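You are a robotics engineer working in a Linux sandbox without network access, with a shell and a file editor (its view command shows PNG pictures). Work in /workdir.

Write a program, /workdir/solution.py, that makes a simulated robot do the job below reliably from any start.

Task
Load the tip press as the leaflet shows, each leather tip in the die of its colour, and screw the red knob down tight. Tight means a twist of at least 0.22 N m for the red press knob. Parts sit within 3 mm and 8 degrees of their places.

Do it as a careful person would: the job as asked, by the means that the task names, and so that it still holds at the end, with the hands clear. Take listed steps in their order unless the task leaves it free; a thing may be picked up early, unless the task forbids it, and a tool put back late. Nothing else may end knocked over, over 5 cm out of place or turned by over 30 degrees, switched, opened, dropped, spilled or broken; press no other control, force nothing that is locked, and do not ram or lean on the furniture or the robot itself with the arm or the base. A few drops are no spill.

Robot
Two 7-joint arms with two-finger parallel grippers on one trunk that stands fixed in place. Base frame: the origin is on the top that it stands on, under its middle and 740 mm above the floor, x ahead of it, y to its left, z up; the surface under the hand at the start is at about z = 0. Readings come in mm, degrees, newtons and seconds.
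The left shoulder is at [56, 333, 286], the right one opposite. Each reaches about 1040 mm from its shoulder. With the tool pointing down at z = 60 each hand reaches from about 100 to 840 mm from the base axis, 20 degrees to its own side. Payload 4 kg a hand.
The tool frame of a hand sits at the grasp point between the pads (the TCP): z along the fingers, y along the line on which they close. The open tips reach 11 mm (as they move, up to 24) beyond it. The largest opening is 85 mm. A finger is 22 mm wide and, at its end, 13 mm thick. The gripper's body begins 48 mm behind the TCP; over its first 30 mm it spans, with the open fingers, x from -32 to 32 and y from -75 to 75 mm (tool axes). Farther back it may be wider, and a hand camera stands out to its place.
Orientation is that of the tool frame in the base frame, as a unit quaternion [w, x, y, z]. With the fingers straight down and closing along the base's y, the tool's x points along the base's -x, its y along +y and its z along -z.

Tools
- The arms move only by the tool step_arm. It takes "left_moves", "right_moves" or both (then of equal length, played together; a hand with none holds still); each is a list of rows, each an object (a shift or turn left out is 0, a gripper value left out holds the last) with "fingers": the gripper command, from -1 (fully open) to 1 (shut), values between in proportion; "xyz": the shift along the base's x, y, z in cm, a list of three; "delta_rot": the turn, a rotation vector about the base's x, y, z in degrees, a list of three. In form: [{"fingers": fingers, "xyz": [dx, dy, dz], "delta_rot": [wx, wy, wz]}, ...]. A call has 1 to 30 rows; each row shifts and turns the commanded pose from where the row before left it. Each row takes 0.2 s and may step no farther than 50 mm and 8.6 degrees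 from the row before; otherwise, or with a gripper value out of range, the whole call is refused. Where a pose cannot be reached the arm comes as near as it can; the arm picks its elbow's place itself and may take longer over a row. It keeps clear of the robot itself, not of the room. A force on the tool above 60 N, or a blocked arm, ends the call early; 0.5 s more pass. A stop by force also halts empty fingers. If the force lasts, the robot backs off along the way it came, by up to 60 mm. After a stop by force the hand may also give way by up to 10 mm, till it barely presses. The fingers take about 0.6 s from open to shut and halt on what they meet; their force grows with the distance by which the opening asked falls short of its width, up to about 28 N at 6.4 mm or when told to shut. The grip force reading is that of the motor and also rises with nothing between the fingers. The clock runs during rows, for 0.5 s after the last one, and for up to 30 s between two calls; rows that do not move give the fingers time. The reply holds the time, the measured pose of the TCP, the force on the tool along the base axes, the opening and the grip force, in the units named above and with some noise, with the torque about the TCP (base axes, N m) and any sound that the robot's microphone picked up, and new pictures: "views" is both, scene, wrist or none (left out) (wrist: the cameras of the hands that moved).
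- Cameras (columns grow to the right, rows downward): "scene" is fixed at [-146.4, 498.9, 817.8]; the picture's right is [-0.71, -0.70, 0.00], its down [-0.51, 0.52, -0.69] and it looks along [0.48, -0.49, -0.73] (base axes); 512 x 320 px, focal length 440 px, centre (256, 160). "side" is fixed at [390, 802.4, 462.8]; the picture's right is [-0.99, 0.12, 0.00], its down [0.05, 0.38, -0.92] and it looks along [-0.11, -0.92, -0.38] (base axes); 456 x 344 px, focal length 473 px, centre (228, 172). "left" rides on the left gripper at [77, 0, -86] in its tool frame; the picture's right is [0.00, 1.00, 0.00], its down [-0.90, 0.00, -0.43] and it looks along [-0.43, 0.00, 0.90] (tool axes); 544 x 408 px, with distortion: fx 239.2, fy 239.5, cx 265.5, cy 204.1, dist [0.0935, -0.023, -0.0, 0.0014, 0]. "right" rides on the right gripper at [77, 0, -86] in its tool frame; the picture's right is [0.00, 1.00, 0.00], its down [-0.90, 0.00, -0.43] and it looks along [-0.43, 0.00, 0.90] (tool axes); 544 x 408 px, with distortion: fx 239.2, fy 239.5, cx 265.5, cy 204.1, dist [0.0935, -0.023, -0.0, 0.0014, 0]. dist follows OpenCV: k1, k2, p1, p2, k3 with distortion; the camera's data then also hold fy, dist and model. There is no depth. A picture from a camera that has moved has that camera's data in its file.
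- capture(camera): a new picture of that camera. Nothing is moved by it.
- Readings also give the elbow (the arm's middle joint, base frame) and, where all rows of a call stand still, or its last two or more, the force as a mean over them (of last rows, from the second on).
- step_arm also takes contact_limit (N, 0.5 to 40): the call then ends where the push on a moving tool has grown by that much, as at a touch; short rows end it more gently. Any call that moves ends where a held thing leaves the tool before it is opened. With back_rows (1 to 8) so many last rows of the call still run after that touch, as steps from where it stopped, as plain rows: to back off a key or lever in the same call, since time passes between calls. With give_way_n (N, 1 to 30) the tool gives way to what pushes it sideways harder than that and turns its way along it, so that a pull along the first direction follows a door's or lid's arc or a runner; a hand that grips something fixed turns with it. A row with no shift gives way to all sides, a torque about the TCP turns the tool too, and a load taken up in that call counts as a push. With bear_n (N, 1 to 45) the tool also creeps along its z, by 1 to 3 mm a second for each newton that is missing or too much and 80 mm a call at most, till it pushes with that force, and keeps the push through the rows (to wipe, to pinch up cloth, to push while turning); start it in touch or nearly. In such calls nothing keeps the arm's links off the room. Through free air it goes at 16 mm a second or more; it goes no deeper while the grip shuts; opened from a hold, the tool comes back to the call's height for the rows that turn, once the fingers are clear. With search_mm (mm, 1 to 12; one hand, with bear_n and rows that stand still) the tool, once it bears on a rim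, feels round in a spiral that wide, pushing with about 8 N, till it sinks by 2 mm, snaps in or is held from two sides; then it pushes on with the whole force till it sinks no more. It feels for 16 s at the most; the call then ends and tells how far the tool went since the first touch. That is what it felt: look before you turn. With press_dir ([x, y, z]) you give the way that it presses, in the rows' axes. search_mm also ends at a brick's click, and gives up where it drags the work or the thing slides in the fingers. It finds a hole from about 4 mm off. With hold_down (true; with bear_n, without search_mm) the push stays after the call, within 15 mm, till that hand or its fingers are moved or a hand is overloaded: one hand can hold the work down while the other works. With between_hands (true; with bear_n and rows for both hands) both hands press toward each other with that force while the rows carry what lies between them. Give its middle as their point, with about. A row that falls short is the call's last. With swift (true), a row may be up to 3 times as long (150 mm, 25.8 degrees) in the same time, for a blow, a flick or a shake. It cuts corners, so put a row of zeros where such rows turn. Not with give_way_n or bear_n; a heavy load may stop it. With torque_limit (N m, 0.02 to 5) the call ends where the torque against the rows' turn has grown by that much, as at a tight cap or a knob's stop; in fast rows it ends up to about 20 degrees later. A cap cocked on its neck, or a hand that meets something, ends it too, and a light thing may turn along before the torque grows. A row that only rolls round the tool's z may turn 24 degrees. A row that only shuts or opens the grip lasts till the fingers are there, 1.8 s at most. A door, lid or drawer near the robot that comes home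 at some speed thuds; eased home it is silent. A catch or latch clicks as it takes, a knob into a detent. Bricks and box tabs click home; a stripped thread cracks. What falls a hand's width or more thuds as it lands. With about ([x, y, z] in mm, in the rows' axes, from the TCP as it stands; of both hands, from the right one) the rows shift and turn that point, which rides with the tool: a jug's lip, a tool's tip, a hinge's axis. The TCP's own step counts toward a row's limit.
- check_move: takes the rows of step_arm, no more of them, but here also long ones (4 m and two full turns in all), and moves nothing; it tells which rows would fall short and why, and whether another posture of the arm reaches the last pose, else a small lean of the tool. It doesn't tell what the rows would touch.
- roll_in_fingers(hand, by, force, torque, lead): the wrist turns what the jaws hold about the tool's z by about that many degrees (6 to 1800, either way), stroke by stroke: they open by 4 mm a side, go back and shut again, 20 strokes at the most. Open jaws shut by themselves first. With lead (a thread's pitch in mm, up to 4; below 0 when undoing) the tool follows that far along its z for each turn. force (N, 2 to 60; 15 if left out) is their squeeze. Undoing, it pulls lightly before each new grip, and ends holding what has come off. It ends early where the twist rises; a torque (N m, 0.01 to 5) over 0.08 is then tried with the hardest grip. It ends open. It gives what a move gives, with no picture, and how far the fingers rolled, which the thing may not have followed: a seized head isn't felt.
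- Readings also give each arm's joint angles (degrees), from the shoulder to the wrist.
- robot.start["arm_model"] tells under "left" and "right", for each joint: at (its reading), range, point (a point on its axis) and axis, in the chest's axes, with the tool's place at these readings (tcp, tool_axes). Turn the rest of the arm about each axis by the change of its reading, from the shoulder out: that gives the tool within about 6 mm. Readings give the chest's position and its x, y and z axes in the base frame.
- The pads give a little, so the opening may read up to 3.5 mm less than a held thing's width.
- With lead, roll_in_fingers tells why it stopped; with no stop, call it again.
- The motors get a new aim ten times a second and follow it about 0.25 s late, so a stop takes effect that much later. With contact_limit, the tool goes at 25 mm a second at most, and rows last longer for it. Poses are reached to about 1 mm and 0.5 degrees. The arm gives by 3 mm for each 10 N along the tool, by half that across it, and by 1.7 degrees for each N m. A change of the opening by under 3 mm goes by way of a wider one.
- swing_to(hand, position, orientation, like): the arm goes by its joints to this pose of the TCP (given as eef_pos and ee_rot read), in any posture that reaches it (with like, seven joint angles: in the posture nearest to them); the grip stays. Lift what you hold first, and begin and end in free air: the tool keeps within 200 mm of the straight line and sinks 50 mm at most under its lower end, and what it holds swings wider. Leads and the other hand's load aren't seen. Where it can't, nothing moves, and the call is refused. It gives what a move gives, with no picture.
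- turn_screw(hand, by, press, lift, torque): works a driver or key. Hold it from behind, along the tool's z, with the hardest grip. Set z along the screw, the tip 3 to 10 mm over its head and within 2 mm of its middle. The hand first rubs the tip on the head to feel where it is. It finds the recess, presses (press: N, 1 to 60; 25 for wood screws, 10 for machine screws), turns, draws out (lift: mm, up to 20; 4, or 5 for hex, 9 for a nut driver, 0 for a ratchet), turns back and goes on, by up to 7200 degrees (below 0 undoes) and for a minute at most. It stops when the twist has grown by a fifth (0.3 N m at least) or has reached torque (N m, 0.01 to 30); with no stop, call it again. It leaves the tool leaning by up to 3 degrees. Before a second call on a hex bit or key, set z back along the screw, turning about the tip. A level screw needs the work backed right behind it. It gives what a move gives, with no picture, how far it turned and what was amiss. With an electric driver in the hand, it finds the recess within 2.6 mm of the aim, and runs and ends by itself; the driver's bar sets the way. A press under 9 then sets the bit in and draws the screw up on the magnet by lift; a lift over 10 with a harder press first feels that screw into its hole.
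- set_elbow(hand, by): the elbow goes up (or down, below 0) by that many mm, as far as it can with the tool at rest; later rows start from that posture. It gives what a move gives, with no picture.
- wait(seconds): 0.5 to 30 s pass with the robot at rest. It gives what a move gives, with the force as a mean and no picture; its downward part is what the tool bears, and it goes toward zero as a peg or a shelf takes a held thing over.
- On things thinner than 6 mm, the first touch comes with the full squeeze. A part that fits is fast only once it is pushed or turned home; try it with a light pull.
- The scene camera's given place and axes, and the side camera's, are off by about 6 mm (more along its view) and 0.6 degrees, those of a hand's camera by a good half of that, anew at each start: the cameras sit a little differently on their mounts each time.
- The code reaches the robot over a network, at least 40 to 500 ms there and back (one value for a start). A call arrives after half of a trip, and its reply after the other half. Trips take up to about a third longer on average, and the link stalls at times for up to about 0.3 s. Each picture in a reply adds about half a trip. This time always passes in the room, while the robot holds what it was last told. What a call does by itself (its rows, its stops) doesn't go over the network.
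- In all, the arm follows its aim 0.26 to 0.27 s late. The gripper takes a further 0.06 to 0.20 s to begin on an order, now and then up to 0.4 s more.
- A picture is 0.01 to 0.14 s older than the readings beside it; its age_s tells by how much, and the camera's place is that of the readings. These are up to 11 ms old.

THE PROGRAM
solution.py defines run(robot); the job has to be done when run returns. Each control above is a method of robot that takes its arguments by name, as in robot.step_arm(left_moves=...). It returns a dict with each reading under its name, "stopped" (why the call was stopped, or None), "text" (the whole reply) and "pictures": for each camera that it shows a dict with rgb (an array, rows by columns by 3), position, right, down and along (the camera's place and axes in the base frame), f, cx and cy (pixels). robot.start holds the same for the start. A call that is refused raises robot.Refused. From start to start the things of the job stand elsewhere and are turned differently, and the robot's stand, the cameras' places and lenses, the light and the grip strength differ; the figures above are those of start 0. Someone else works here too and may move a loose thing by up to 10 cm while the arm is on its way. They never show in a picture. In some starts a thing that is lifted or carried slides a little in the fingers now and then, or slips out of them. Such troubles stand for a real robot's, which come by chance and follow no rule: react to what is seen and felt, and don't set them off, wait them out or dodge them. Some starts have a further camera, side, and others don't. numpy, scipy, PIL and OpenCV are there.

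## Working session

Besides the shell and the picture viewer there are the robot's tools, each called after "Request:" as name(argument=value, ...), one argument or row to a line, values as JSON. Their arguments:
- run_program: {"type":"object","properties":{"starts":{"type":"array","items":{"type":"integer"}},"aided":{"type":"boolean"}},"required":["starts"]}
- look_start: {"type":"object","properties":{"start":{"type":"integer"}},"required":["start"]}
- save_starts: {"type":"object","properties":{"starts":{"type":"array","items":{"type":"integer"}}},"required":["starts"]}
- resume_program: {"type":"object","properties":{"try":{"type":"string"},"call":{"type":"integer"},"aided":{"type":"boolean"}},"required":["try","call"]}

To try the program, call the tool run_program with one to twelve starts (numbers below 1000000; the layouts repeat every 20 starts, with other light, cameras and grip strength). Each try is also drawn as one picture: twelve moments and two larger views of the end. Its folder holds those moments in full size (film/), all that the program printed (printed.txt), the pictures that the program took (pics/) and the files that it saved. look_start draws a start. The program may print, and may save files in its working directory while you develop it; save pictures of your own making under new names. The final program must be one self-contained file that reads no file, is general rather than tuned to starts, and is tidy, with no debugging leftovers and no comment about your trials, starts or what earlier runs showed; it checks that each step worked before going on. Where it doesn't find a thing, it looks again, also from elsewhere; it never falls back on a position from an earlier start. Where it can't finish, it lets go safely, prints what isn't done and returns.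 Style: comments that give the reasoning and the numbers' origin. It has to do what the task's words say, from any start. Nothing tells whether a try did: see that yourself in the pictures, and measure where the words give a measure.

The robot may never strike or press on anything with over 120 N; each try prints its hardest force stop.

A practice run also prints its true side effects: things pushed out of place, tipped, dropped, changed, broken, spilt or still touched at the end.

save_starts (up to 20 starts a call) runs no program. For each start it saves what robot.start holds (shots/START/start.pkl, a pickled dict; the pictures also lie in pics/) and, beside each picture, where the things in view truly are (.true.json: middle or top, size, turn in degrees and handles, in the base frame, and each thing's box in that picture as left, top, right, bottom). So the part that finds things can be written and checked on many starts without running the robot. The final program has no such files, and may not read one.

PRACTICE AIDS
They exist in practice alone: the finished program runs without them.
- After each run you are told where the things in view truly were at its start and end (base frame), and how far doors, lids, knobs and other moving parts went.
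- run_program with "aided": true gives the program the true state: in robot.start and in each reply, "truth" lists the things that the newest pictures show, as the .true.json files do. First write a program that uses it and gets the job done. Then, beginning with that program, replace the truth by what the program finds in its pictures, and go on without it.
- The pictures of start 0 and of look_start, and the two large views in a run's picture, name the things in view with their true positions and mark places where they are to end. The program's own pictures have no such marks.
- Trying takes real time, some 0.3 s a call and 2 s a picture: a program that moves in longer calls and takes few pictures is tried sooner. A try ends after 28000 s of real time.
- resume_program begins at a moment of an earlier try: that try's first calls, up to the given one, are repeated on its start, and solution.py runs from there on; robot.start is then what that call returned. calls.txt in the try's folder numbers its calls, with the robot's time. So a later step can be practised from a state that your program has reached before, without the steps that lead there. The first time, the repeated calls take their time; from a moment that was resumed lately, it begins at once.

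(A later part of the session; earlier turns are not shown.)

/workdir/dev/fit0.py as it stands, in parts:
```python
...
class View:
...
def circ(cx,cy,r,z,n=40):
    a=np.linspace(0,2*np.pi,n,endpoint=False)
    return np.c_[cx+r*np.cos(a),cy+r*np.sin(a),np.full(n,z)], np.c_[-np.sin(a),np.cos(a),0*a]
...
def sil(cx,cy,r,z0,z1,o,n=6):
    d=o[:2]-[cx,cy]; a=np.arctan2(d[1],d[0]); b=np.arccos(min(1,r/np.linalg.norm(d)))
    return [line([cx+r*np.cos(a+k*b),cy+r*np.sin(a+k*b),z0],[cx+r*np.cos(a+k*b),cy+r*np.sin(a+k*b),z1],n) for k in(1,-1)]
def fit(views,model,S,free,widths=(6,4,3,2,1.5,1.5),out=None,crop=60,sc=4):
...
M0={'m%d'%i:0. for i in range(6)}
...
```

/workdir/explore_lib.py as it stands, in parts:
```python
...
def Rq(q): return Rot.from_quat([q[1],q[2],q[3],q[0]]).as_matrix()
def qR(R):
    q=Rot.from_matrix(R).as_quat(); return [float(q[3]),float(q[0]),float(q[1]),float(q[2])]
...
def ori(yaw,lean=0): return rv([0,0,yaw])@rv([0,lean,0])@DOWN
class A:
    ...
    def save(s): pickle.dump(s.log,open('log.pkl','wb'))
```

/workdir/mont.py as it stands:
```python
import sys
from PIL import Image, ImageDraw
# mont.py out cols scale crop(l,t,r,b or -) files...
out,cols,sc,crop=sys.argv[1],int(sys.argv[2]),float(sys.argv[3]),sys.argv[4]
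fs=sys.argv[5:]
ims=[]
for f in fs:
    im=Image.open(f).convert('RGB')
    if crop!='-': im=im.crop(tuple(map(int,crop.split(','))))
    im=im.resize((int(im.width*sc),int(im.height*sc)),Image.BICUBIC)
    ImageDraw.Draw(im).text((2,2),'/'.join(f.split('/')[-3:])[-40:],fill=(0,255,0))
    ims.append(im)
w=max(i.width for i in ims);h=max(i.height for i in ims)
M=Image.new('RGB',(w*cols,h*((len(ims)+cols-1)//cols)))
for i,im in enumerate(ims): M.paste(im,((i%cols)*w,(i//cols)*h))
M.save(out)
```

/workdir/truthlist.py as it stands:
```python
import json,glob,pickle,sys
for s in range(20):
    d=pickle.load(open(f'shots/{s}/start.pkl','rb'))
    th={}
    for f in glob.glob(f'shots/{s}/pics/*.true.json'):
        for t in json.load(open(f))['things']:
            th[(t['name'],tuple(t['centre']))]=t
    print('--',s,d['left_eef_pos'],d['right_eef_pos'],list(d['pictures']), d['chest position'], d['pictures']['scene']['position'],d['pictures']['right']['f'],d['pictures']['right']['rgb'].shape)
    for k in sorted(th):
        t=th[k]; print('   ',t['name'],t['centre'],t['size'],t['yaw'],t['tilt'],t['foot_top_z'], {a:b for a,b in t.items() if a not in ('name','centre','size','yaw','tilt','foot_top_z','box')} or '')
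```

View /workdir/pics/a.png

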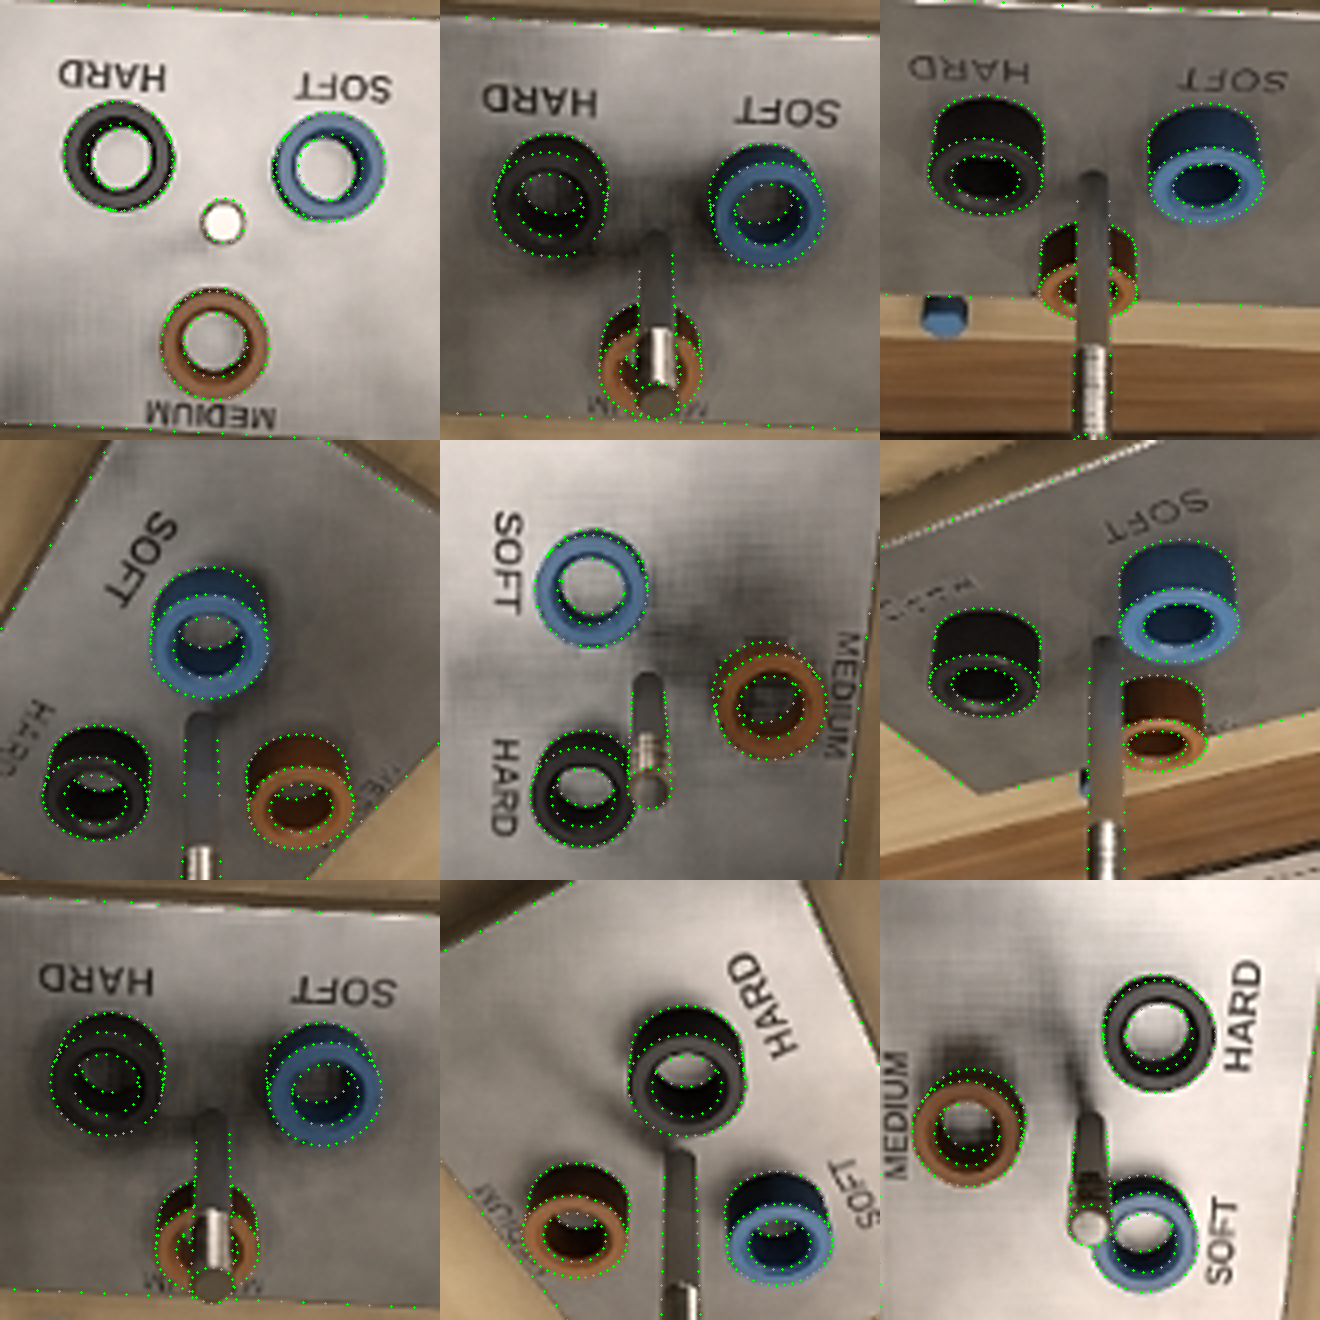

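```bash
cd /workdir; cat > dev/fit1.py <<'E'
from fit0 import *
L=pickle.load(open('runs/003_start0/log.pkl','rb'))
V=[View(r['pictures']['right']) for t,r in L if t=='base'][:9]
S=dict(M0,x=308.5,y=-32.4,z=9,rx=0,ry=0,rz=-92.5,a=70,b=52,t=16,ox=0,oy=0,R=28.5,ro=12.5,ri=7.6,rc=7.6,h=29,rs=4,H=85,m0=-1,m3=-.1)
S=fit(V,base,S,['x','y','rz','rx','ry','t','R','ro','ri','rc','h','rs','H']+list(M0),widths=(4,3,2,2,1.5,1.5,1.2))
S2=fit(V,base,dict(S,dx0=0,dy0=0,dx1=0,dy1=0,dx2=0,dy2=0),['dx0','dy0','dx1','dy1','dx2','dy2','a','b','ox','oy'],widths=(1.5,1.2))
M={k:S[k] for k in M0}
def rev(prof):
    def f(S,o):
        E=[];T=[]
        for ri,ro,z0,z1 in prof(S):
            E+=[circ(0,0,ro,z0),circ(0,0,ro,z1)]+sil(0,0,ro,z0,z1,o)
            if ri>0:E+=[circ(0,0,ri,z1,20)]
            T.append((0,0,ri,ro,z0,z1))
        return E,T,[]
    return f
W=lambda n:[View(r['pictures']['right']) for t,r in L if t==n]
P0=dict(M,rx=0,ry=0,rz=0)
fit(W('plunger'),rev(lambda S:[(-9,S['r1'],0,S['h1']),(-9,S['r2'],S['h1'],S['H'])]),dict(P0,x=313,y=223,z=0,r1=7,r2=9.5,h1=18,H=28),['x','y','r1','r2','h1','H'],out='pics/f1.png',crop=30,sc=6)
fit(W('tip'),rev(lambda S:[(-9,S['r1'],0,S['H'])]),dict(P0,x=385,y=-78,z=9,r1=7,H=8),['x','y','r1','H'],out='pics/f2.png',crop=30,sc=6)
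fit(W('plate')[1:2],rev(lambda S:[(S['ri'],39,0,S['h1']),(S['ri'],S['r2'],S['h1'],S['H'])]),dict(P0,x=338,y=-270,z=5,rx=7,ri=4.5,r2=12,h1=5,H=20),['x','y','z','rx','ry','ri','r2','h1'],out='pics/f3.png',crop=90,sc=2)
fit(W('knob')[1:2],rev(lambda S:[(S['ri'],S['r2'],S['h1'],S['H'])]),dict(P0,x=245,y=-203,z=9,ri=4.5,r2=19,h1=9,H=21),['x','y','ri','r2','h1'],out='pics/f4.png',crop=45,sc=4)
a=[cv2.imread(f'pics/f{i}.png') for i in (1,2,3,4)]
cv2.imwrite('pics/a.png',np.vstack([a[0],a[1],np.hstack([a[2][:,:360],a[3][:,:720]])]))
E
time python3 dev/fit1.py
```

```text
n 3506 med 0.212 {'x': 308.44, 'y': -32.41, 'rz': -92.91, 'rx': 0.04, 'ry': 0.05, 't': 16.17, 'R': 28.5, 'ro': 12.61, 'ri': 7.54, 'rc': 7.46, 'h': 29.22, 'rs': 3.84, 'H': 84.55, 'm0': -0.2, 'm1': -0.83, 'm2': 0.16, 'm3': -0.33, 'm4': -0.29, 'm5': 0.1}
n 3504 med 0.212 {'dx0': 0.01, 'dy0': -0.0, 'dx1': -0.03, 'dy1': 0.01, 'dx2': 0.0, 'dy2': 0.06, 'a': 70.13, 'b': 51.83, 'ox': -0.05, 'oy': -0.09}
n 298 med 0.239 {'x': 312.84, 'y': 222.87, 'r1': 7.01, 'r2': 9.43, 'h1': 17.26, 'H': 27.82}
n 224 med 0.175 {'x': 385.43, 'y': -77.55, 'r1': 7.14, 'H': 6.72}
n 151 med 0.151 {'x': 336.58, 'y': -271.9, 'z': 9.31, 'rx': 6.04, 'ry': -0.7, 'ri': 4.74, 'r2': 12.81, 'h1': 7.2}
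n 90 med 0.463 {'x': 243.99, 'y': -202.3, 'ri': 4.42, 'r2': 19.78, 'h1': 10.18}
real	0m11.372s
user	0m16.965s
sys	0m0.156s
```

View /workdir/pics/a.png

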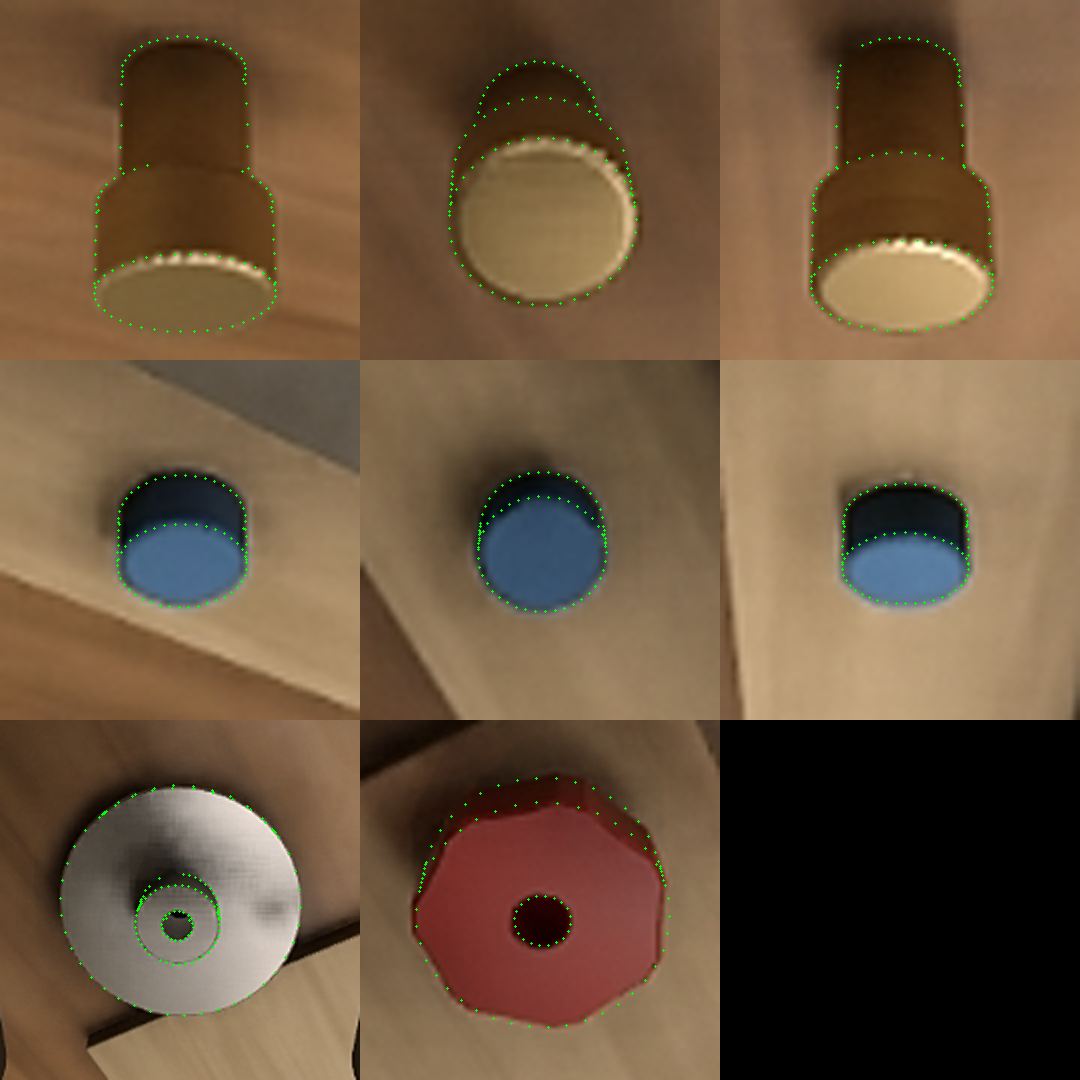

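```bash
cd /workdir
cat > dev/kin.py <<'E'
import numpy as np
from scipy.spatial.transform import Rotation
def turn(v): return Rotation.from_rotvec(np.radians(v)).as_matrix()
def turn_vector(R): return np.degrees(Rotation.from_matrix(R).as_rotvec())
class Kinematics:
    def __init__(self, model, chest):
        self.at = np.radians(model["at"])
        self.range = np.radians(model["range"])
        self.axes = np.array(model["axis"]); self.axes /= np.linalg.norm(self.axes, axis=1)[:, None]
        self.points = np.array(model["point"]) + chest
        self.tcp = np.array(model["tcp"]) + chest
        self.tool = Rotation.from_matrix(np.array(model["tool_axes"]).T).as_matrix()
        self.cross = np.array([np.cross(np.eye(3), a) for a in self.axes])
    def forward(self, q):
        n = len(q)
        R, t = np.tile(np.eye(3), (n, 1, 1)), np.zeros((n, 3))
        points, axes = np.empty((n, 7, 3)), np.empty((n, 7, 3))
        for j, K in enumerate(self.cross):
            points[:, j], axes[:, j] = R @ self.points[j] + t, R @ self.axes[j]
            a = (q[:, j] - self.at[j])[:, None, None]
            R = R @ (np.eye(3) + np.sin(a) * K + (1 - np.cos(a)) * (K @ K))
            t = points[:, j] - R @ self.points[j]
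        return R @ self.tcp + t, R @ self.tool, points, axes
    def solve(self, p, R, seed=None):
        n=len(p)
        if seed is None:
            to = p - 310 * R[:, :, 2] - self.points[1]
            q = np.tile(np.radians([0., 30, 0, 95, 0, 55, 0]), (n, 1))
            q[:, 0] = np.arctan2(to[:, 1], to[:, 0]) * self.axes[0, 2]
            E=np.swapaxes(self.forward(q)[1],1,2)@R
            q[:,6]=np.arctan2(E[:,1,0]-E[:,0,1],E[:,0,0]+E[:,1,1])*(self.axes[6]@self.tool[:,2])
        else: q=seed.copy()
        for it in range(16):
            p1, R1, points, axes = self.forward(q)
            err = np.c_[(p - p1) / 300, Rotation.from_matrix(R @ np.swapaxes(R1, 1, 2)).as_rotvec()]
            J = np.concatenate([np.cross(axes, p1[:, None] - points) / 300, axes], 2).swapaxes(1, 2)
            pull = np.zeros_like(q)
            if seed is None and it < 12:
                pull[:, 2], pull[:, 4] = -.5 * q[:, 2], -.1 * q[:, 4]
            rest = err - (J @ pull[..., None])[..., 0]
            step = pull + (J.swapaxes(1, 2) @ np.linalg.solve(J @ J.swapaxes(1, 2) + 1e-3 * np.eye(6), rest[..., None]))[..., 0]
            q += step / np.maximum(1, np.abs(step).max(1, keepdims=True) / .5)
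        if seed is None: q[:,6]=(q[:,6]+np.pi)%(2*np.pi)-np.pi
        margin=np.degrees(np.minimum(q-self.range[:,0],self.range[:,1]-q).min(1))
        return q,np.where(np.linalg.norm(err,axis=1)<.005,margin,-99)
E
cat > dev/t_kin.py <<'E'
from kin import *
import pickle,time,sys
sys.path.insert(0,'.')
from explore_lib import ori,Rq
d=pickle.load(open('shots/0/start.pkl','rb'))
np.set_printoptions(precision=0,suppress=True,linewidth=150)
for h in('left','right'):
    K=Kinematics(d['arm_model'][h],np.array(d['chest position']))
    P=np.array([[308,-32,60.],[308,-32,60],[308,-32,60],[256,237,25],[100,0,25],[7,101,40],[249,370,25],[400,-300,40]])
    R=np.array([ori(0),ori(90),ori(-120),ori(0),ori(180),ori(90),ori(0),ori(0,45)])
    t=time.time();q,m=K.solve(P,R);print(time.time()-t);print(np.c_[np.degrees(q),m])
print(K.forward(np.radians([[38.7, 66.2, -80.0, 96.1, 101.1, 86.2, 74.9],[36.0, 26.7, -19.3, 112.3, 12.3, 43.2, 117.6]]))[0])
E
python3 dev/t_kin.py
```

```text
0.01161813735961914
[[  55.   37.   -0.  107.   -0.   36.  125.   38.]
 [  55.   37.   -0.  107.   -0.   36.   35.   38.]
 [  55.   37.   -0.  107.   -0.   36. -115.   38.]
 [  25.   30.   -0.  149.    0.    1.  155.   -4.]
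 [  83.   34.   -0.  128.    0.   18.  -83.   17.]
 [ 103.   27.   -0.  145.    0.    8.  -13.    0.]
 [ -12.   31.    0.  153.    1.   -4. -168.   -8.]
 [  48.  100.   -7.  -20.  -26.  126.  121.  -99.]]
0.010484457015991211
[[  50.   33.   -0.  117.    0.   31.  130.   28.]
 [  50.   33.   -0.  117.    0.   31. -140.   28.]
 [  50.   33.   -0.  117.    0.   31.   10.   28.]
 [  71.   56.    0.   71.   -0.   53.  109.   64.]
 [  83.   34.   -0.  128.    0.   18.  -83.   17.]
 [  97.   39.   -0.  108.    0.   33.  173.    2.]
 [  75.   79.    0.   17.   -0.   84.  105.   15.]
 [   3.   59.   -0.   82.   -2.   84.  178.   -3.]]
[[316. 223. 149.]
 [307. -31. 124.]]
```

```bash
cd /workdir; cat > dev/arm0.py <<'E'
class Hand:
    def __init__(s,robot,h,log):
        s.r=robot;s.h=h;s.K=Kinematics(robot.start['arm_model'][h],np.array(robot.start['chest position']));s.last=robot.start;s.log=log
    p=property(lambda s:np.array(s.last[s.h+'_eef_pos']))
    R=property(lambda s:Rq(s.last[s.h+'_ee_rot']))
    q=property(lambda s:np.array(s.last[s.h+'_joint angles']))
    def show(s,tag,p=None,R=None):
        l=s.last;h=s.h
        print(tag,h[0],l['t'],s.p,'err',None if p is None else np.round(s.p-p,1),None if R is None else np.round(turn_vector(s.R@R.T),1),l['stopped'] or '','F',l[h+'_ft_force'],'w',l[h+'_gripper_width'],l[h+'_grip_force'],l.get('sound',''))
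    def swing(s,p,R,tag='swing'):
        q,m=s.K.solve(np.array([p],float),np.array([R]))
        s.last=s.r.swing_to(hand=s.h,position=[float(v) for v in p],orientation=qR(R),like=[float(v) for v in np.degrees(q[0])])
        s.show(tag,p,R); print('    like',np.degrees(q[0]).round(),s.q)
    def go(s,p,R=None,tag='go',step=30,hold=0,**k):
        p=np.array(p,float);d=p-s.p;w=np.zeros(3) if R is None else turn_vector(R@s.R.T)
        n=max(1,int(np.ceil(max(np.linalg.norm(d)/step,np.linalg.norm(w)/8))))
        rows=[{'xyz':list(d/n/10),'delta_rot':list(w/n)}]*n+[{'xyz':[0,0,0]}]*hold
        s.last=s.r.step_arm(**{s.h+'_moves':rows},**k); s.show(tag,p,R)
    def grip(s,w,n=1):
        s.last=s.r.step_arm(**{s.h+'_moves':[{'fingers':1-w/42.5}]*n}); s.show('grip%g'%w)
    def cap(s,tag):
        s.last=s.r.capture(camera=s.h); s.log.append((tag,s.last))
    def text(s): print('   TEXT',[l for l in s.last['text'].split('\n') if not l.startswith(('left_','right_','chest','truth'))])
    def best(s,p,yaws):
        q,m=s.K.solve(np.tile(np.array(p,float),(len(yaws),1)),np.array([ori(y) for y in yaws]))
        return [ori(y) for y,k in zip(yaws,m) if k>=min(15,m.max())][0]
E
cat explore_lib.py dev/kin.py dev/arm0.py > solution.py; cat >> solution.py <<'E'
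def run(robot):
    log=[];L=Hand(robot,'left',log);H=Hand(robot,'right',log);Z=np.array([0,0,1.])
    try:
        L.swing([330,520,250],ori(60))
        H.swing([400,-330,100],ori(0))
        for w in (14,40):
            H.grip(w); H.go([410,-200,40]); H.go([410,-200,10],contact_limit=3,step=2,tag='touch'); H.text(); H.go([410,-200,60])
        B=np.array([308.45,-32.4,9])
        dies={c:(B+28.5*np.array([np.cos(np.radians(a-92.9)),np.sin(np.radians(a-92.9)),0])+29*Z,a-92.9) for c,a in(('brown',90),('blue',210),('black',330))}
        def pick(P,low,w,yaws):
            P=np.array(P,float);R=H.best(P+25*Z,yaws)
            H.go([*H.p[:2],150]);H.swing([P[0],P[1],150],R);H.grip(w+20)
            T=np.array([P[0],P[1],low+24])
            H.go(T+15*Z,R);H.go(T+5*Z,R);H.go(T,R);H.go(T,R);H.grip(0);H.cap('gripped')
            off=H.R.T@(P-H.p);H.go([P[0],P[1],150]);H.cap('held');print('off',off.round(1));return off
        def put(off,D,yaws,depth,w):
            R=H.best(D+30*Z,yaws);T=D-R@off
            H.swing([T[0],T[1],150],R)
            for dz in (30,15,8,4,2): H.go(T+dz*Z,R,tag='dz%d'%dz)
            H.cap('hover')
            H.go(T-depth*Z,R,contact_limit=3,step=1,tag='in');H.text();H.cap('in')
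            H.grip(w+8);H.go(H.p+50*Z);H.cap('after')
        for c,P in (('blue',[385.4,-77.6,9]),('black',[222,-3,9]),('brown',[256,237,0])):
            off=pick(P,P[2]+4,14,[0,90,180]);put(off,dies[c][0],[dies[c][1]+180,dies[c][1]],3,14)
        for c,P in (('blue',[312.9,222.9,0]),('black',[149,96,0]),('brown',[406,209,0])):
            off=pick(P,P[2]+16,19,[0,150,180]);put(off,dies[c][0],[dies[c][1]+180,dies[c][1]],7,19)
    finally: pickle.dump(log,open('log.pkl','wb'))
E
```

```text
(no output)
```

Request:
run_program(
  starts=[0],
  aided=true,
)

```text
start 0: the program crashed; ended at 58 s after 19 calls; force stops 0; side effects: tp blue is still touched; picture: runs/004_start0/film.png
truly, at the start (base frame, mm): tip press base middle [308.0, -32.0, 52.0], turned -93.0 degrees; blue leather tip middle [385.0, -78.0, 13.0], turned 60.0 degrees; brass plunger middle [406.0, 209.0, 14.0], turned 76.0 degrees; brown leather tip middle [256.0, 237.0, 4.0], turned 10.0 degrees; brass plunger middle [313.0, 223.0, 14.0], turned 146.0 degrees; black leather tip middle [222.0, -3.0, 13.0], turned 27.0 degrees; brass plunger middle [149.0, 96.0, 14.0], turned 22.0 degrees; pressure plate middle [338.0, -271.0, 15.0], turned 108.0 degrees; red press knob middle [245.0, -203.0, 20.0], turned -36.0 degrees; tip press board middle [313.0, -33.0, 5.0], turned -93.0 degrees; tip press leaflet middle [582.0, 73.0, 133.0], turned -90.0 degrees
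truly, at the end (base frame, mm): tip press base middle [308.0, -32.0, 52.0], turned -93.0 degrees; blue leather tip middle [385.0, -77.0, 13.0], turned 59.0 degrees; brass plunger middle [406.0, 209.0, 14.0], turned 76.0 degrees; brown leather tip middle [256.0, 237.0, 4.0], turned 10.0 degrees; brass plunger middle [313.0, 223.0, 14.0], turned 146.0 degrees; black leather tip middle [222.0, -3.0, 13.0], turned 27.0 degrees; brass plunger middle [149.0, 96.0, 14.0], turned 22.0 degrees; pressure plate middle [338.0, -271.0, 15.0], turned 108.0 degrees; red press knob middle [245.0, -203.0, 20.0], turned -36.0 degrees; tip press board middle [313.0, -33.0, 5.0], turned -93.0 degrees; tip press leaflet middle [582.0, 73.0, 133.0], turned -90.0 degrees
ch as was asked; the commanded pose now lies on the row's line, as far along as the tool got"]
go r 27.6 [ 408.8 -199.6   58.9] err [-1.2  0.4 -1.1] None  F [-0.1, 0.6, -0.2] w 13.6 0.1 
grip40 r 29.0 [ 409.1 -199.3   59. ] err None None  F [0.0, -0.6, -0.2] w 39.5 0.1 
go r 29.9 [ 410.1 -201.7   39.5] err [ 0.1 -1.7 -0.5] None  F [-0.7, -0.5, -0.4] w 39.5 0.0 
touch r 32.0 [ 411.  -200.7   31.3] err [ 1.  -0.7 21.3] None stopped in row 7 (right hand): the force on the tool changed by as much as was asked; the commanded pose now lies on the row's line, as far along as the tool got F [0.6, -0.7, 0.3] w 39.5 0.0 
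   TEXT ['t: 32.0', "right joints allow a turn about the tool's z of: [40.0, -360.0]", "stopped in row 7 (right hand): the force on the tool changed by as much as was asked; the commanded pose now lies on the row's line, as far along as the tool got"]
go r 33.0 [ 408.4 -199.3   61.2] err [-1.6  0.7  1.2] None  F [-0.1, 0.0, 0.9] w 39.5 0.1 
go r 34.4 [ 410.1 -201.   148.3] err [ 1.7 -1.7 -1.7] None  F [0.2, -0.2, 0.1] w 39.5 0.0 
swing r 50.6 [385.6 -77.5 149.6] err [ 0.2  0.1 -0.4] [-0.2  0.  -0.1]  F [0.1, 1.0, 0.2] w 39.5 0.0 
    like [ 38.  25.  -0. 107.   0.  49. 142.] [ 35.8  25.   -2.6 106.5   1.6  48.6 140.6]
grip34 r 51.8 [385.5 -77.5 149.4] err None None  F [-0.3, -0.2, 0.2] w 33.7 0.0 
go r 53.5 [384.7 -77.7  51.4] err [-0.7 -0.1 -0.6] [0.3 0.2 0.3]  F [0.8, -0.1, -0.2] w 33.7 0.0 
go r 54.5 [384.9 -78.   42.5] err [-0.5 -0.4  0.5] [ 0.  -0.2 -0.1]  F [-0.4, 0.5, 0.1] w 33.7 0.1 
go r 55.5 [386.5 -77.8  37.4] err [ 1.1 -0.2  0.4] [ 0.  -0.1 -0.1]  F [0.1, -0.5, 0.5] w 33.7 0.0 
go r 56.5 [385.4 -77.1  36.4] err [ 0.   0.5 -0.6] [-0.1 -0.1 -0.1]  F [0.4, 0.2, 0.5] w 33.7 0.0 
grip0 r 57.8 [385.6 -77.1  36.6] err None None  F [-0.9, 0.2, -0.2] w 14.1 28.0 
Traceback (most recent call last):
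  File "solution.py", line 137, in run
    off=pick(P,P[2]+4,14,[0,90,180]);put(off,dies[c][0],[dies[c][1]+180,dies[c][1]],3,14)
  File "solution.py", line 128, in pick
    off=H.R.T@(P-H.p);H.go([P[0],P[1],150]);H.cap('held');print('off',off.round(1));return off
        ^^^
  File "solution.py", line 92, in <lambda>
    R=property(lambda s:Rq(s.last[s.h+'_ee_rot']))
                           ~~~~~~^^^^^^^^^^^^^^^
KeyError: 'right_ee_rot'
```

```bash
cd /workdir; head -12 runs/004_start0/printed.txt | cut -c1-200; sed -i 's/s.last=s.r.capture(camera=s.h); s.log.append((tag,s.last))/s.log.append((tag,{**s.last,**s.r.capture(camera=s.h)}))/' dev/arm0.py solution.py; sed -i 's/for w in (14,40):/for w in ():/; s/H.swing(\[400,-330,100\],ori(0))/pass/' solution.py
```

```text
swing l 4.6 [329.9 520.6 250. ] err [-0.1  0.6  0. ] [0.  0.  0.1]  F [-0.3, -0.1, -0.6] w 85.1 0.1 
    like [-35.   7.  -0. 110.  -0.  63. 155.] [-37.4   7.   -2.2 110.3   0.3  62.7 155.1]
swing r 21.1 [ 400.  -329.5   99.7] err [ 0.   0.5 -0.3] [0.3 0.1 0.3]  F [0.4, 0.2, 0.3] w 85.0 0.1 
    like [  -0.   23.   -0.  123.    0.   33. -180.] [   6.3   23.4    8.7  123.4   -6.7   33.6 -172.5]
grip14 r 22.9 [ 400.1 -329.6   99.7] err None None  F [-0.5, 0.1, 0.2] w 13.6 0.1 
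go r 24.6 [ 412.2 -199.6   40.2] err [2.2 0.4 0.2] None  F [0.3, 0.4, -0.5] w 13.6 0.0 
touch r 26.7 [ 409.1 -200.5   33.3] err [-0.9 -0.5 23.3] None stopped in row 6 (right hand): the force on the tool changed by as much as was asked; the commanded pose now lies on the row's line, as fa
   TEXT ['t: 26.7', "right joints allow a turn about the tool's z of: [40.0, -360.0]", "stopped in row 6 (right hand): the force on the tool changed by as much as was asked; the commanded pose now lie
go r 27.6 [ 408.8 -199.6   58.9] err [-1.2  0.4 -1.1] None  F [-0.1, 0.6, -0.2] w 13.6 0.1 
grip40 r 29.0 [ 409.1 -199.3   59. ] err None None  F [0.0, -0.6, -0.2] w 39.5 0.1 
go r 29.9 [ 410.1 -201.7   39.5] err [ 0.1 -1.7 -0.5] None  F [-0.7, -0.5, -0.4] w 39.5 0.0 
touch r 32.0 [ 411.  -200.7   31.3] err [ 1.  -0.7 21.3] None stopped in row 7 (right hand): the force on the tool changed by as much as was asked; the commanded pose now lies on the row's line, as fa
```

Request:
run_program(
  starts=[0],
  aided=true,
)

```text
start 0: the program ran to its end; ended at 203 s after 139 calls; force stops 0; side effects: none; picture: runs/005_start0/film.png
truly, at the start (base frame, mm): tip press base middle [308.0, -32.0, 52.0], turned -93.0 degrees; blue leather tip middle [385.0, -78.0, 13.0], turned 60.0 degrees; brass plunger middle [406.0, 209.0, 14.0], turned 76.0 degrees; brown leather tip middle [256.0, 237.0, 4.0], turned 10.0 degrees; brass plunger middle [313.0, 223.0, 14.0], turned 146.0 degrees; black leather tip middle [222.0, -3.0, 13.0], turned 27.0 degrees; brass plunger middle [149.0, 96.0, 14.0], turned 22.0 degrees; pressure plate middle [338.0, -271.0, 15.0], turned 108.0 degrees; red press knob middle [245.0, -203.0, 20.0], turned -36.0 degrees; tip press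 board middle [313.0, -33.0, 5.0], turned -93.0 degrees; tip press leaflet middle [582.0, 73.0, 133.0], turned -90.0 degrees
truly, at the end (base frame, mm): tip press base middle [308.0, -32.0, 52.0], turned -93.0 degrees; blue leather tip middle [295.0, -7.0, 29.0], turned -5.0 degrees; brass plunger middle [336.0, -34.0, 47.0], turned -106.0 degrees; brown leather tip middle [336.0, -34.0, 29.0], turned -175.0 degrees; brass plunger middle [295.0, -7.0, 47.0], turned 83.0 degrees; black leather tip middle [293.0, -56.0, 29.0], turned -92.0 degrees; brass plunger middle [293.0, -56.0, 47.0], turned -101.0 degrees; pressure plate middle [338.0, -271.0, 15.0], turned 108.0 degrees; red press knob middle [245.0, -203.0, 20.0], turned -36.0 degrees; tip press board middle [313.0, -33.0, 5.0], turned -93.0 degrees; tip press leaflet middle [582.0, 73.0, 133.0], turned -90.0 degrees
7] err None None  F [-1.0, -0.1, -0.1] w 26.8 0.0 
go r 165.8 [292.8 -55.4 124.1] err [0.4 0.9 0.4] None  F [0.0, 0.3, 0.1] w 26.8 0.0 
go r 167.2 [291.8 -53.9 149.6] err [-1.   1.5 -0.4] None  F [0.2, -0.1, 0.3] w 26.8 0.1 
swing r 174.0 [405.5 209.3 149.9] err [-0.5  0.3 -0.1] [-0.2  0.  -0.1]  F [0.4, -0.3, -0.3] w 26.8 0.1 
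    like [ 57.  53.   0.  51.  -0.  75. 123.] [ 57.7  53.1   1.2  51.4  -0.8  75.6 123.1]
grip39 r 175.2 [405.6 209.2 149.8] err None None  F [-0.2, -0.6, -0.3] w 38.8 0.0 
go r 176.8 [406.7 209.2  53.7] err [ 0.7  0.2 -1.3] [ 0.3  0.1 -0.2]  F [-0.2, 0.4, 0.0] w 38.8 0.0 
go r 177.7 [405.8 208.5  44.7] err [-0.2 -0.5 -0.3] [-0.1 -0.2  0.3]  F [-0.2, -0.8, 0.8] w 38.8 0.1 
go r 178.7 [406.  208.1  40.7] err [ 0.  -0.9  0.7] [ 0.   0.5 -0.1]  F [-0.1, -1.2, 0.0] w 38.8 0.1 
go r 179.7 [404.8 209.7  40.4] err [-1.2  0.7  0.4] [-0.1 -0.5  0.1]  F [-1.0, 0.3, -0.1] w 38.8 0.1 
grip0 r 180.9 [405.  209.9  40.8] err None None  F [0.2, 0.9, 0.3] w 18.8 27.8 
go r 182.8 [407.2 207.6 150. ] err [ 1.2 -1.4  0. ] None  F [0.2, 0.5, -0.3] w 18.8 27.4 
off [-0.7 -0.9 40.8]
swing r 192.8 [338.1 -34.7 149.8] err [ 0.6  0.1 -0.2] [ 0.1 -0.   0. ]  F [1.2, 0.4, -0.3] w 18.8 27.7 
    like [ 47.  24.  -0. 108.   0.  48. -50.] [ 47.2  24.1   1.  108.   -0.6  47.8 -48.8]
dz30 r 194.0 [336.4 -35.2 109.8] err [-1.1 -0.4  1. ] [ 0.1 -0.   0. ]  F [0.4, -0.2, -0.6] w 18.8 28.2 
dz15 r 195.0 [338.1 -35.2  93.4] err [ 0.6 -0.4 -0.4] [ 0.1 -0.   0. ]  F [-0.1, -0.7, -0.8] w 18.8 28.2 
dz8 r 196.0 [337.6 -34.1  86.5] err [ 0.1  0.7 -0.3] [-0.6  0.   0. ]  F [-0.3, -0.2, -0.8] w 18.8 27.4 
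dz4 r 196.9 [337.  -34.3  83.3] err [-0.5  0.5  0.5] [ 0.1 -0.   0.2]  F [0.4, -0.8, -0.3] w 18.8 28.3 
dz2 r 197.9 [338.3 -34.5  80.9] err [0.8 0.3 0.1] [ 0.1 -0.  -0.5]  F [0.6, 0.3, -1.1] w 18.8 27.5 
in r 200.2 [337.7 -34.1  77. ] err [0.2 0.7 5.2] [ 0.1 -0.   0. ] stopped in row 6 (right hand): the force on the tool changed by as much as was asked; the commanded pose now lies on the row's line, as far along as the tool got F [0.2, 0.4, -1.2] w 18.8 27.7 
   TEXT ['t: 200.2', "right joints allow a turn about the tool's z of: [190.0, -290.0]", "stopped in row 6 (right hand): the force on the tool changed by as much as was asked; the commanded pose now lies on the row's line, as far along as the tool got"]
grip27 r 201.7 [338.3 -34.8  77.3] err None None  F [-0.3, 0.3, 0.2] w 26.7 0.1 
go r 202.9 [338.  -35.5 126.3] err [-0.3 -0.7 -1. ] None  F [0.3, -0.1, 0.3] w 26.7 0.1
```

```bash
cd /workdir; grep -E "^(dz2|in|grip0|swing)" runs/005_start0/printed.txt | sed 's/stopped in row \(.\).*got/STOP\1/' | cut -c1-150; cat > dumplog.py <<'E'
import pickle,sys,glob,os
from PIL import Image
for f in glob.glob('pics/L_*'): os.remove(f)
L=pickle.load(open(sys.argv[1]+'/log.pkl','rb'))
for i,(t,r) in enumerate(L):
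    for c,p in r['pictures'].items(): Image.fromarray(p['rgb']).save(f'pics/L_{i:03d}_{t}_{c}.png')
print(len(L))
E
python3 dumplog.py runs/005_start0; python3 mont.py pics/a.png 5 2 186,170,346,330 $(ls pics/L_* | sed -n '1,10p;16,25p')
```

```text
swing l 4.6 [329.6 520.1 250.2] err [-0.4  0.1  0.2] [-0.1 -0.2  0.1]  F [-0.3, -0.1, -0.6] w 85.1 0.1 
swing r 7.8 [384.9 -77.6 149.8] err [-0.5  0.  -0.2] [0. 0. 0.]  F [-0.3, 0.0, -0.4] w 85.0 0.1 
grip0 r 15.5 [385.1 -77.6  36.3] err None None  F [0.3, -0.8, -0.9] w 13.9 28.1 
swing r 22.8 [295.4  -6.8 149.5] err [ 0.1 -0.  -0.5] [-0.2 -0.   0.3]  F [-0.6, -0.3, 0.0] w 13.9 27.6 
dz2 r 27.9 [294.6  -6.5  67.5] err [-0.7  0.3  0.2] [ 0.  0. -0.]  F [0.0, 0.7, 0.3] w 13.9 27.8 
in r 30.2 [295.2  -6.5  64.6] err [-0.1  0.3  2.3] [-0.1  0.2 -0. ] STOP6 F [0.4, -1.3, 0.8] w 13.9 28.2 
swing r 38.0 [221.9  -3.2 149.9] err [-0.1 -0.2 -0.1] [ 0.1 -0.2 -0.3]  F [-0.2, -0.6, -1.1] w 21.4 0.0 
grip0 r 45.0 [222.3  -3.3  36.8] err None None  F [0.2, -0.1, 0.3] w 14.2 28.0 
swing r 53.8 [293.1 -56.9 150.2] err [ 0.4 -0.5  0.2] [0.1 0.1 0. ]  F [0.4, -0.4, 0.1] w 14.2 28.1 
dz2 r 58.8 [292.6 -55.6  67.9] err [-0.1  0.8  0.1] [0.1 0.1 0.1]  F [0.8, -0.5, -0.2] w 14.2 27.8 
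in r 61.5 [293.  -56.1  63.3] err [0.3 0.3 0.5] [-0.2 -0.4  0.1] STOP6 F [-0.3, -0.9, -0.3] w 14.2 27.2 
swing r 72.1 [256.1 237.5 150.3] err [0.1 0.5 0.3] [-0.3  0.   0. ]  F [-0.1, -1.2, 0.2] w 22.5 0.1 
grip0 r 79.1 [256.  236.7  28.2] err None None  F [0.0, -0.3, 0.4] w 13.5 27.7 
swing r 90.6 [337.2 -33.2 150. ] err [0.1 0.3 0. ] [ 0.2 -0.1  0. ]  F [0.8, -0.5, 0.5] w 13.5 27.5 
dz2 r 95.6 [337.2 -33.7  68.4] err [ 0.1 -0.2  0.2] [-0.6 -0.1  0.2]  F [0.0, -1.2, 0.2] w 13.5 27.3 
in r 98.1 [337.  -33.8  65.2] err [-0.1 -0.3  2. ] [ 0.2 -0.1 -0.5] STOP6 F [-0.5, 0.3, -0.7] w 13.5 27.5 
swing r 111.5 [312.5 222.5 149.9] err [-0.4 -0.4 -0.1] [ 0.  -0.2  0. ]  F [0.2, -0.6, 1.1] w 21.5 0.1 
grip0 r 118.7 [312.8 223.3  39.6] err None None  F [0.5, -0.3, 0.9] w 18.0 27.5 
swing r 124.5 [295.3  -7.3 149.7] err [-0.4 -0.4 -0.3] [0.  0.  0.1]  F [-1.0, 0.0, -0.3] w 18.0 27.5 
dz2 r 129.7 [295.3  -6.5  80.2] err [-0.4  0.4  0.6] [-0.2  0.3  0.1]  F [0.6, -0.7, -0.9] w 18.0 27.8 
in r 132.8 [295.   -7.2  72.6] err [-0.7 -0.3  2. ] [ 0.1 -0.2  0.1] STOP1 F [0.9, -0.8, 1.0] w 18.0 28.2 
swing r 140.2 [148.8  96.3 149.5] err [-0.2  0.3 -0.5] [0.1 0.  0.1]  F [0.3, 0.2, -0.5] w 26.8 0.0 
grip0 r 147.4 [148.8  95.6  40. ] err None None  F [-0.9, -0.2, 0.4] w 18.9 28.2 
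swing r 155.4 [293.2 -55.7 149.7] err [ 0.3  0.2 -0.3] [-0.1  0.1 -0.2]  F [0.0, 0.2, -0.9] w 18.9 28.0 
dz2 r 160.4 [292.6 -55.6  79.9] err [-0.3  0.3 -0.1] [ 0.1  0.5 -0.2]  F [-0.4, 0.0, -0.6] w 18.9 27.5 
in r 163.1 [292.9 -55.9  73.8] err [0.  0.  2.8] [ 0.3 -0.2 -0.1] STOP8 F [1.1, 1.7, -0.7] w 18.9 27.2 
swing r 174.0 [405.5 209.3 149.9] err [-0.5  0.3 -0.1] [-0.2  0.  -0.1]  F [0.4, -0.3, -0.3] w 26.8 0.1 
grip0 r 180.9 [405.  209.9  40.8] err None None  F [0.2, 0.9, 0.3] w 18.8 27.8 
swing r 192.8 [338.1 -34.7 149.8] err [ 0.6  0.1 -0.2] [ 0.1 -0.   0. ]  F [1.2, 0.4, -0.3] w 18.8 27.7 
dz2 r 197.9 [338.3 -34.5  80.9] err [0.8 0.3 0.1] [ 0.1 -0.  -0.5]  F [0.6, 0.3, -1.1] w 18.8 27.5 
in r 200.2 [337.7 -34.1  77. ] err [0.2 0.7 5.2] [ 0.1 -0.   0. ] STOP6 F [0.2, 0.4, -1.2] w 18.8 27.7 
30
```

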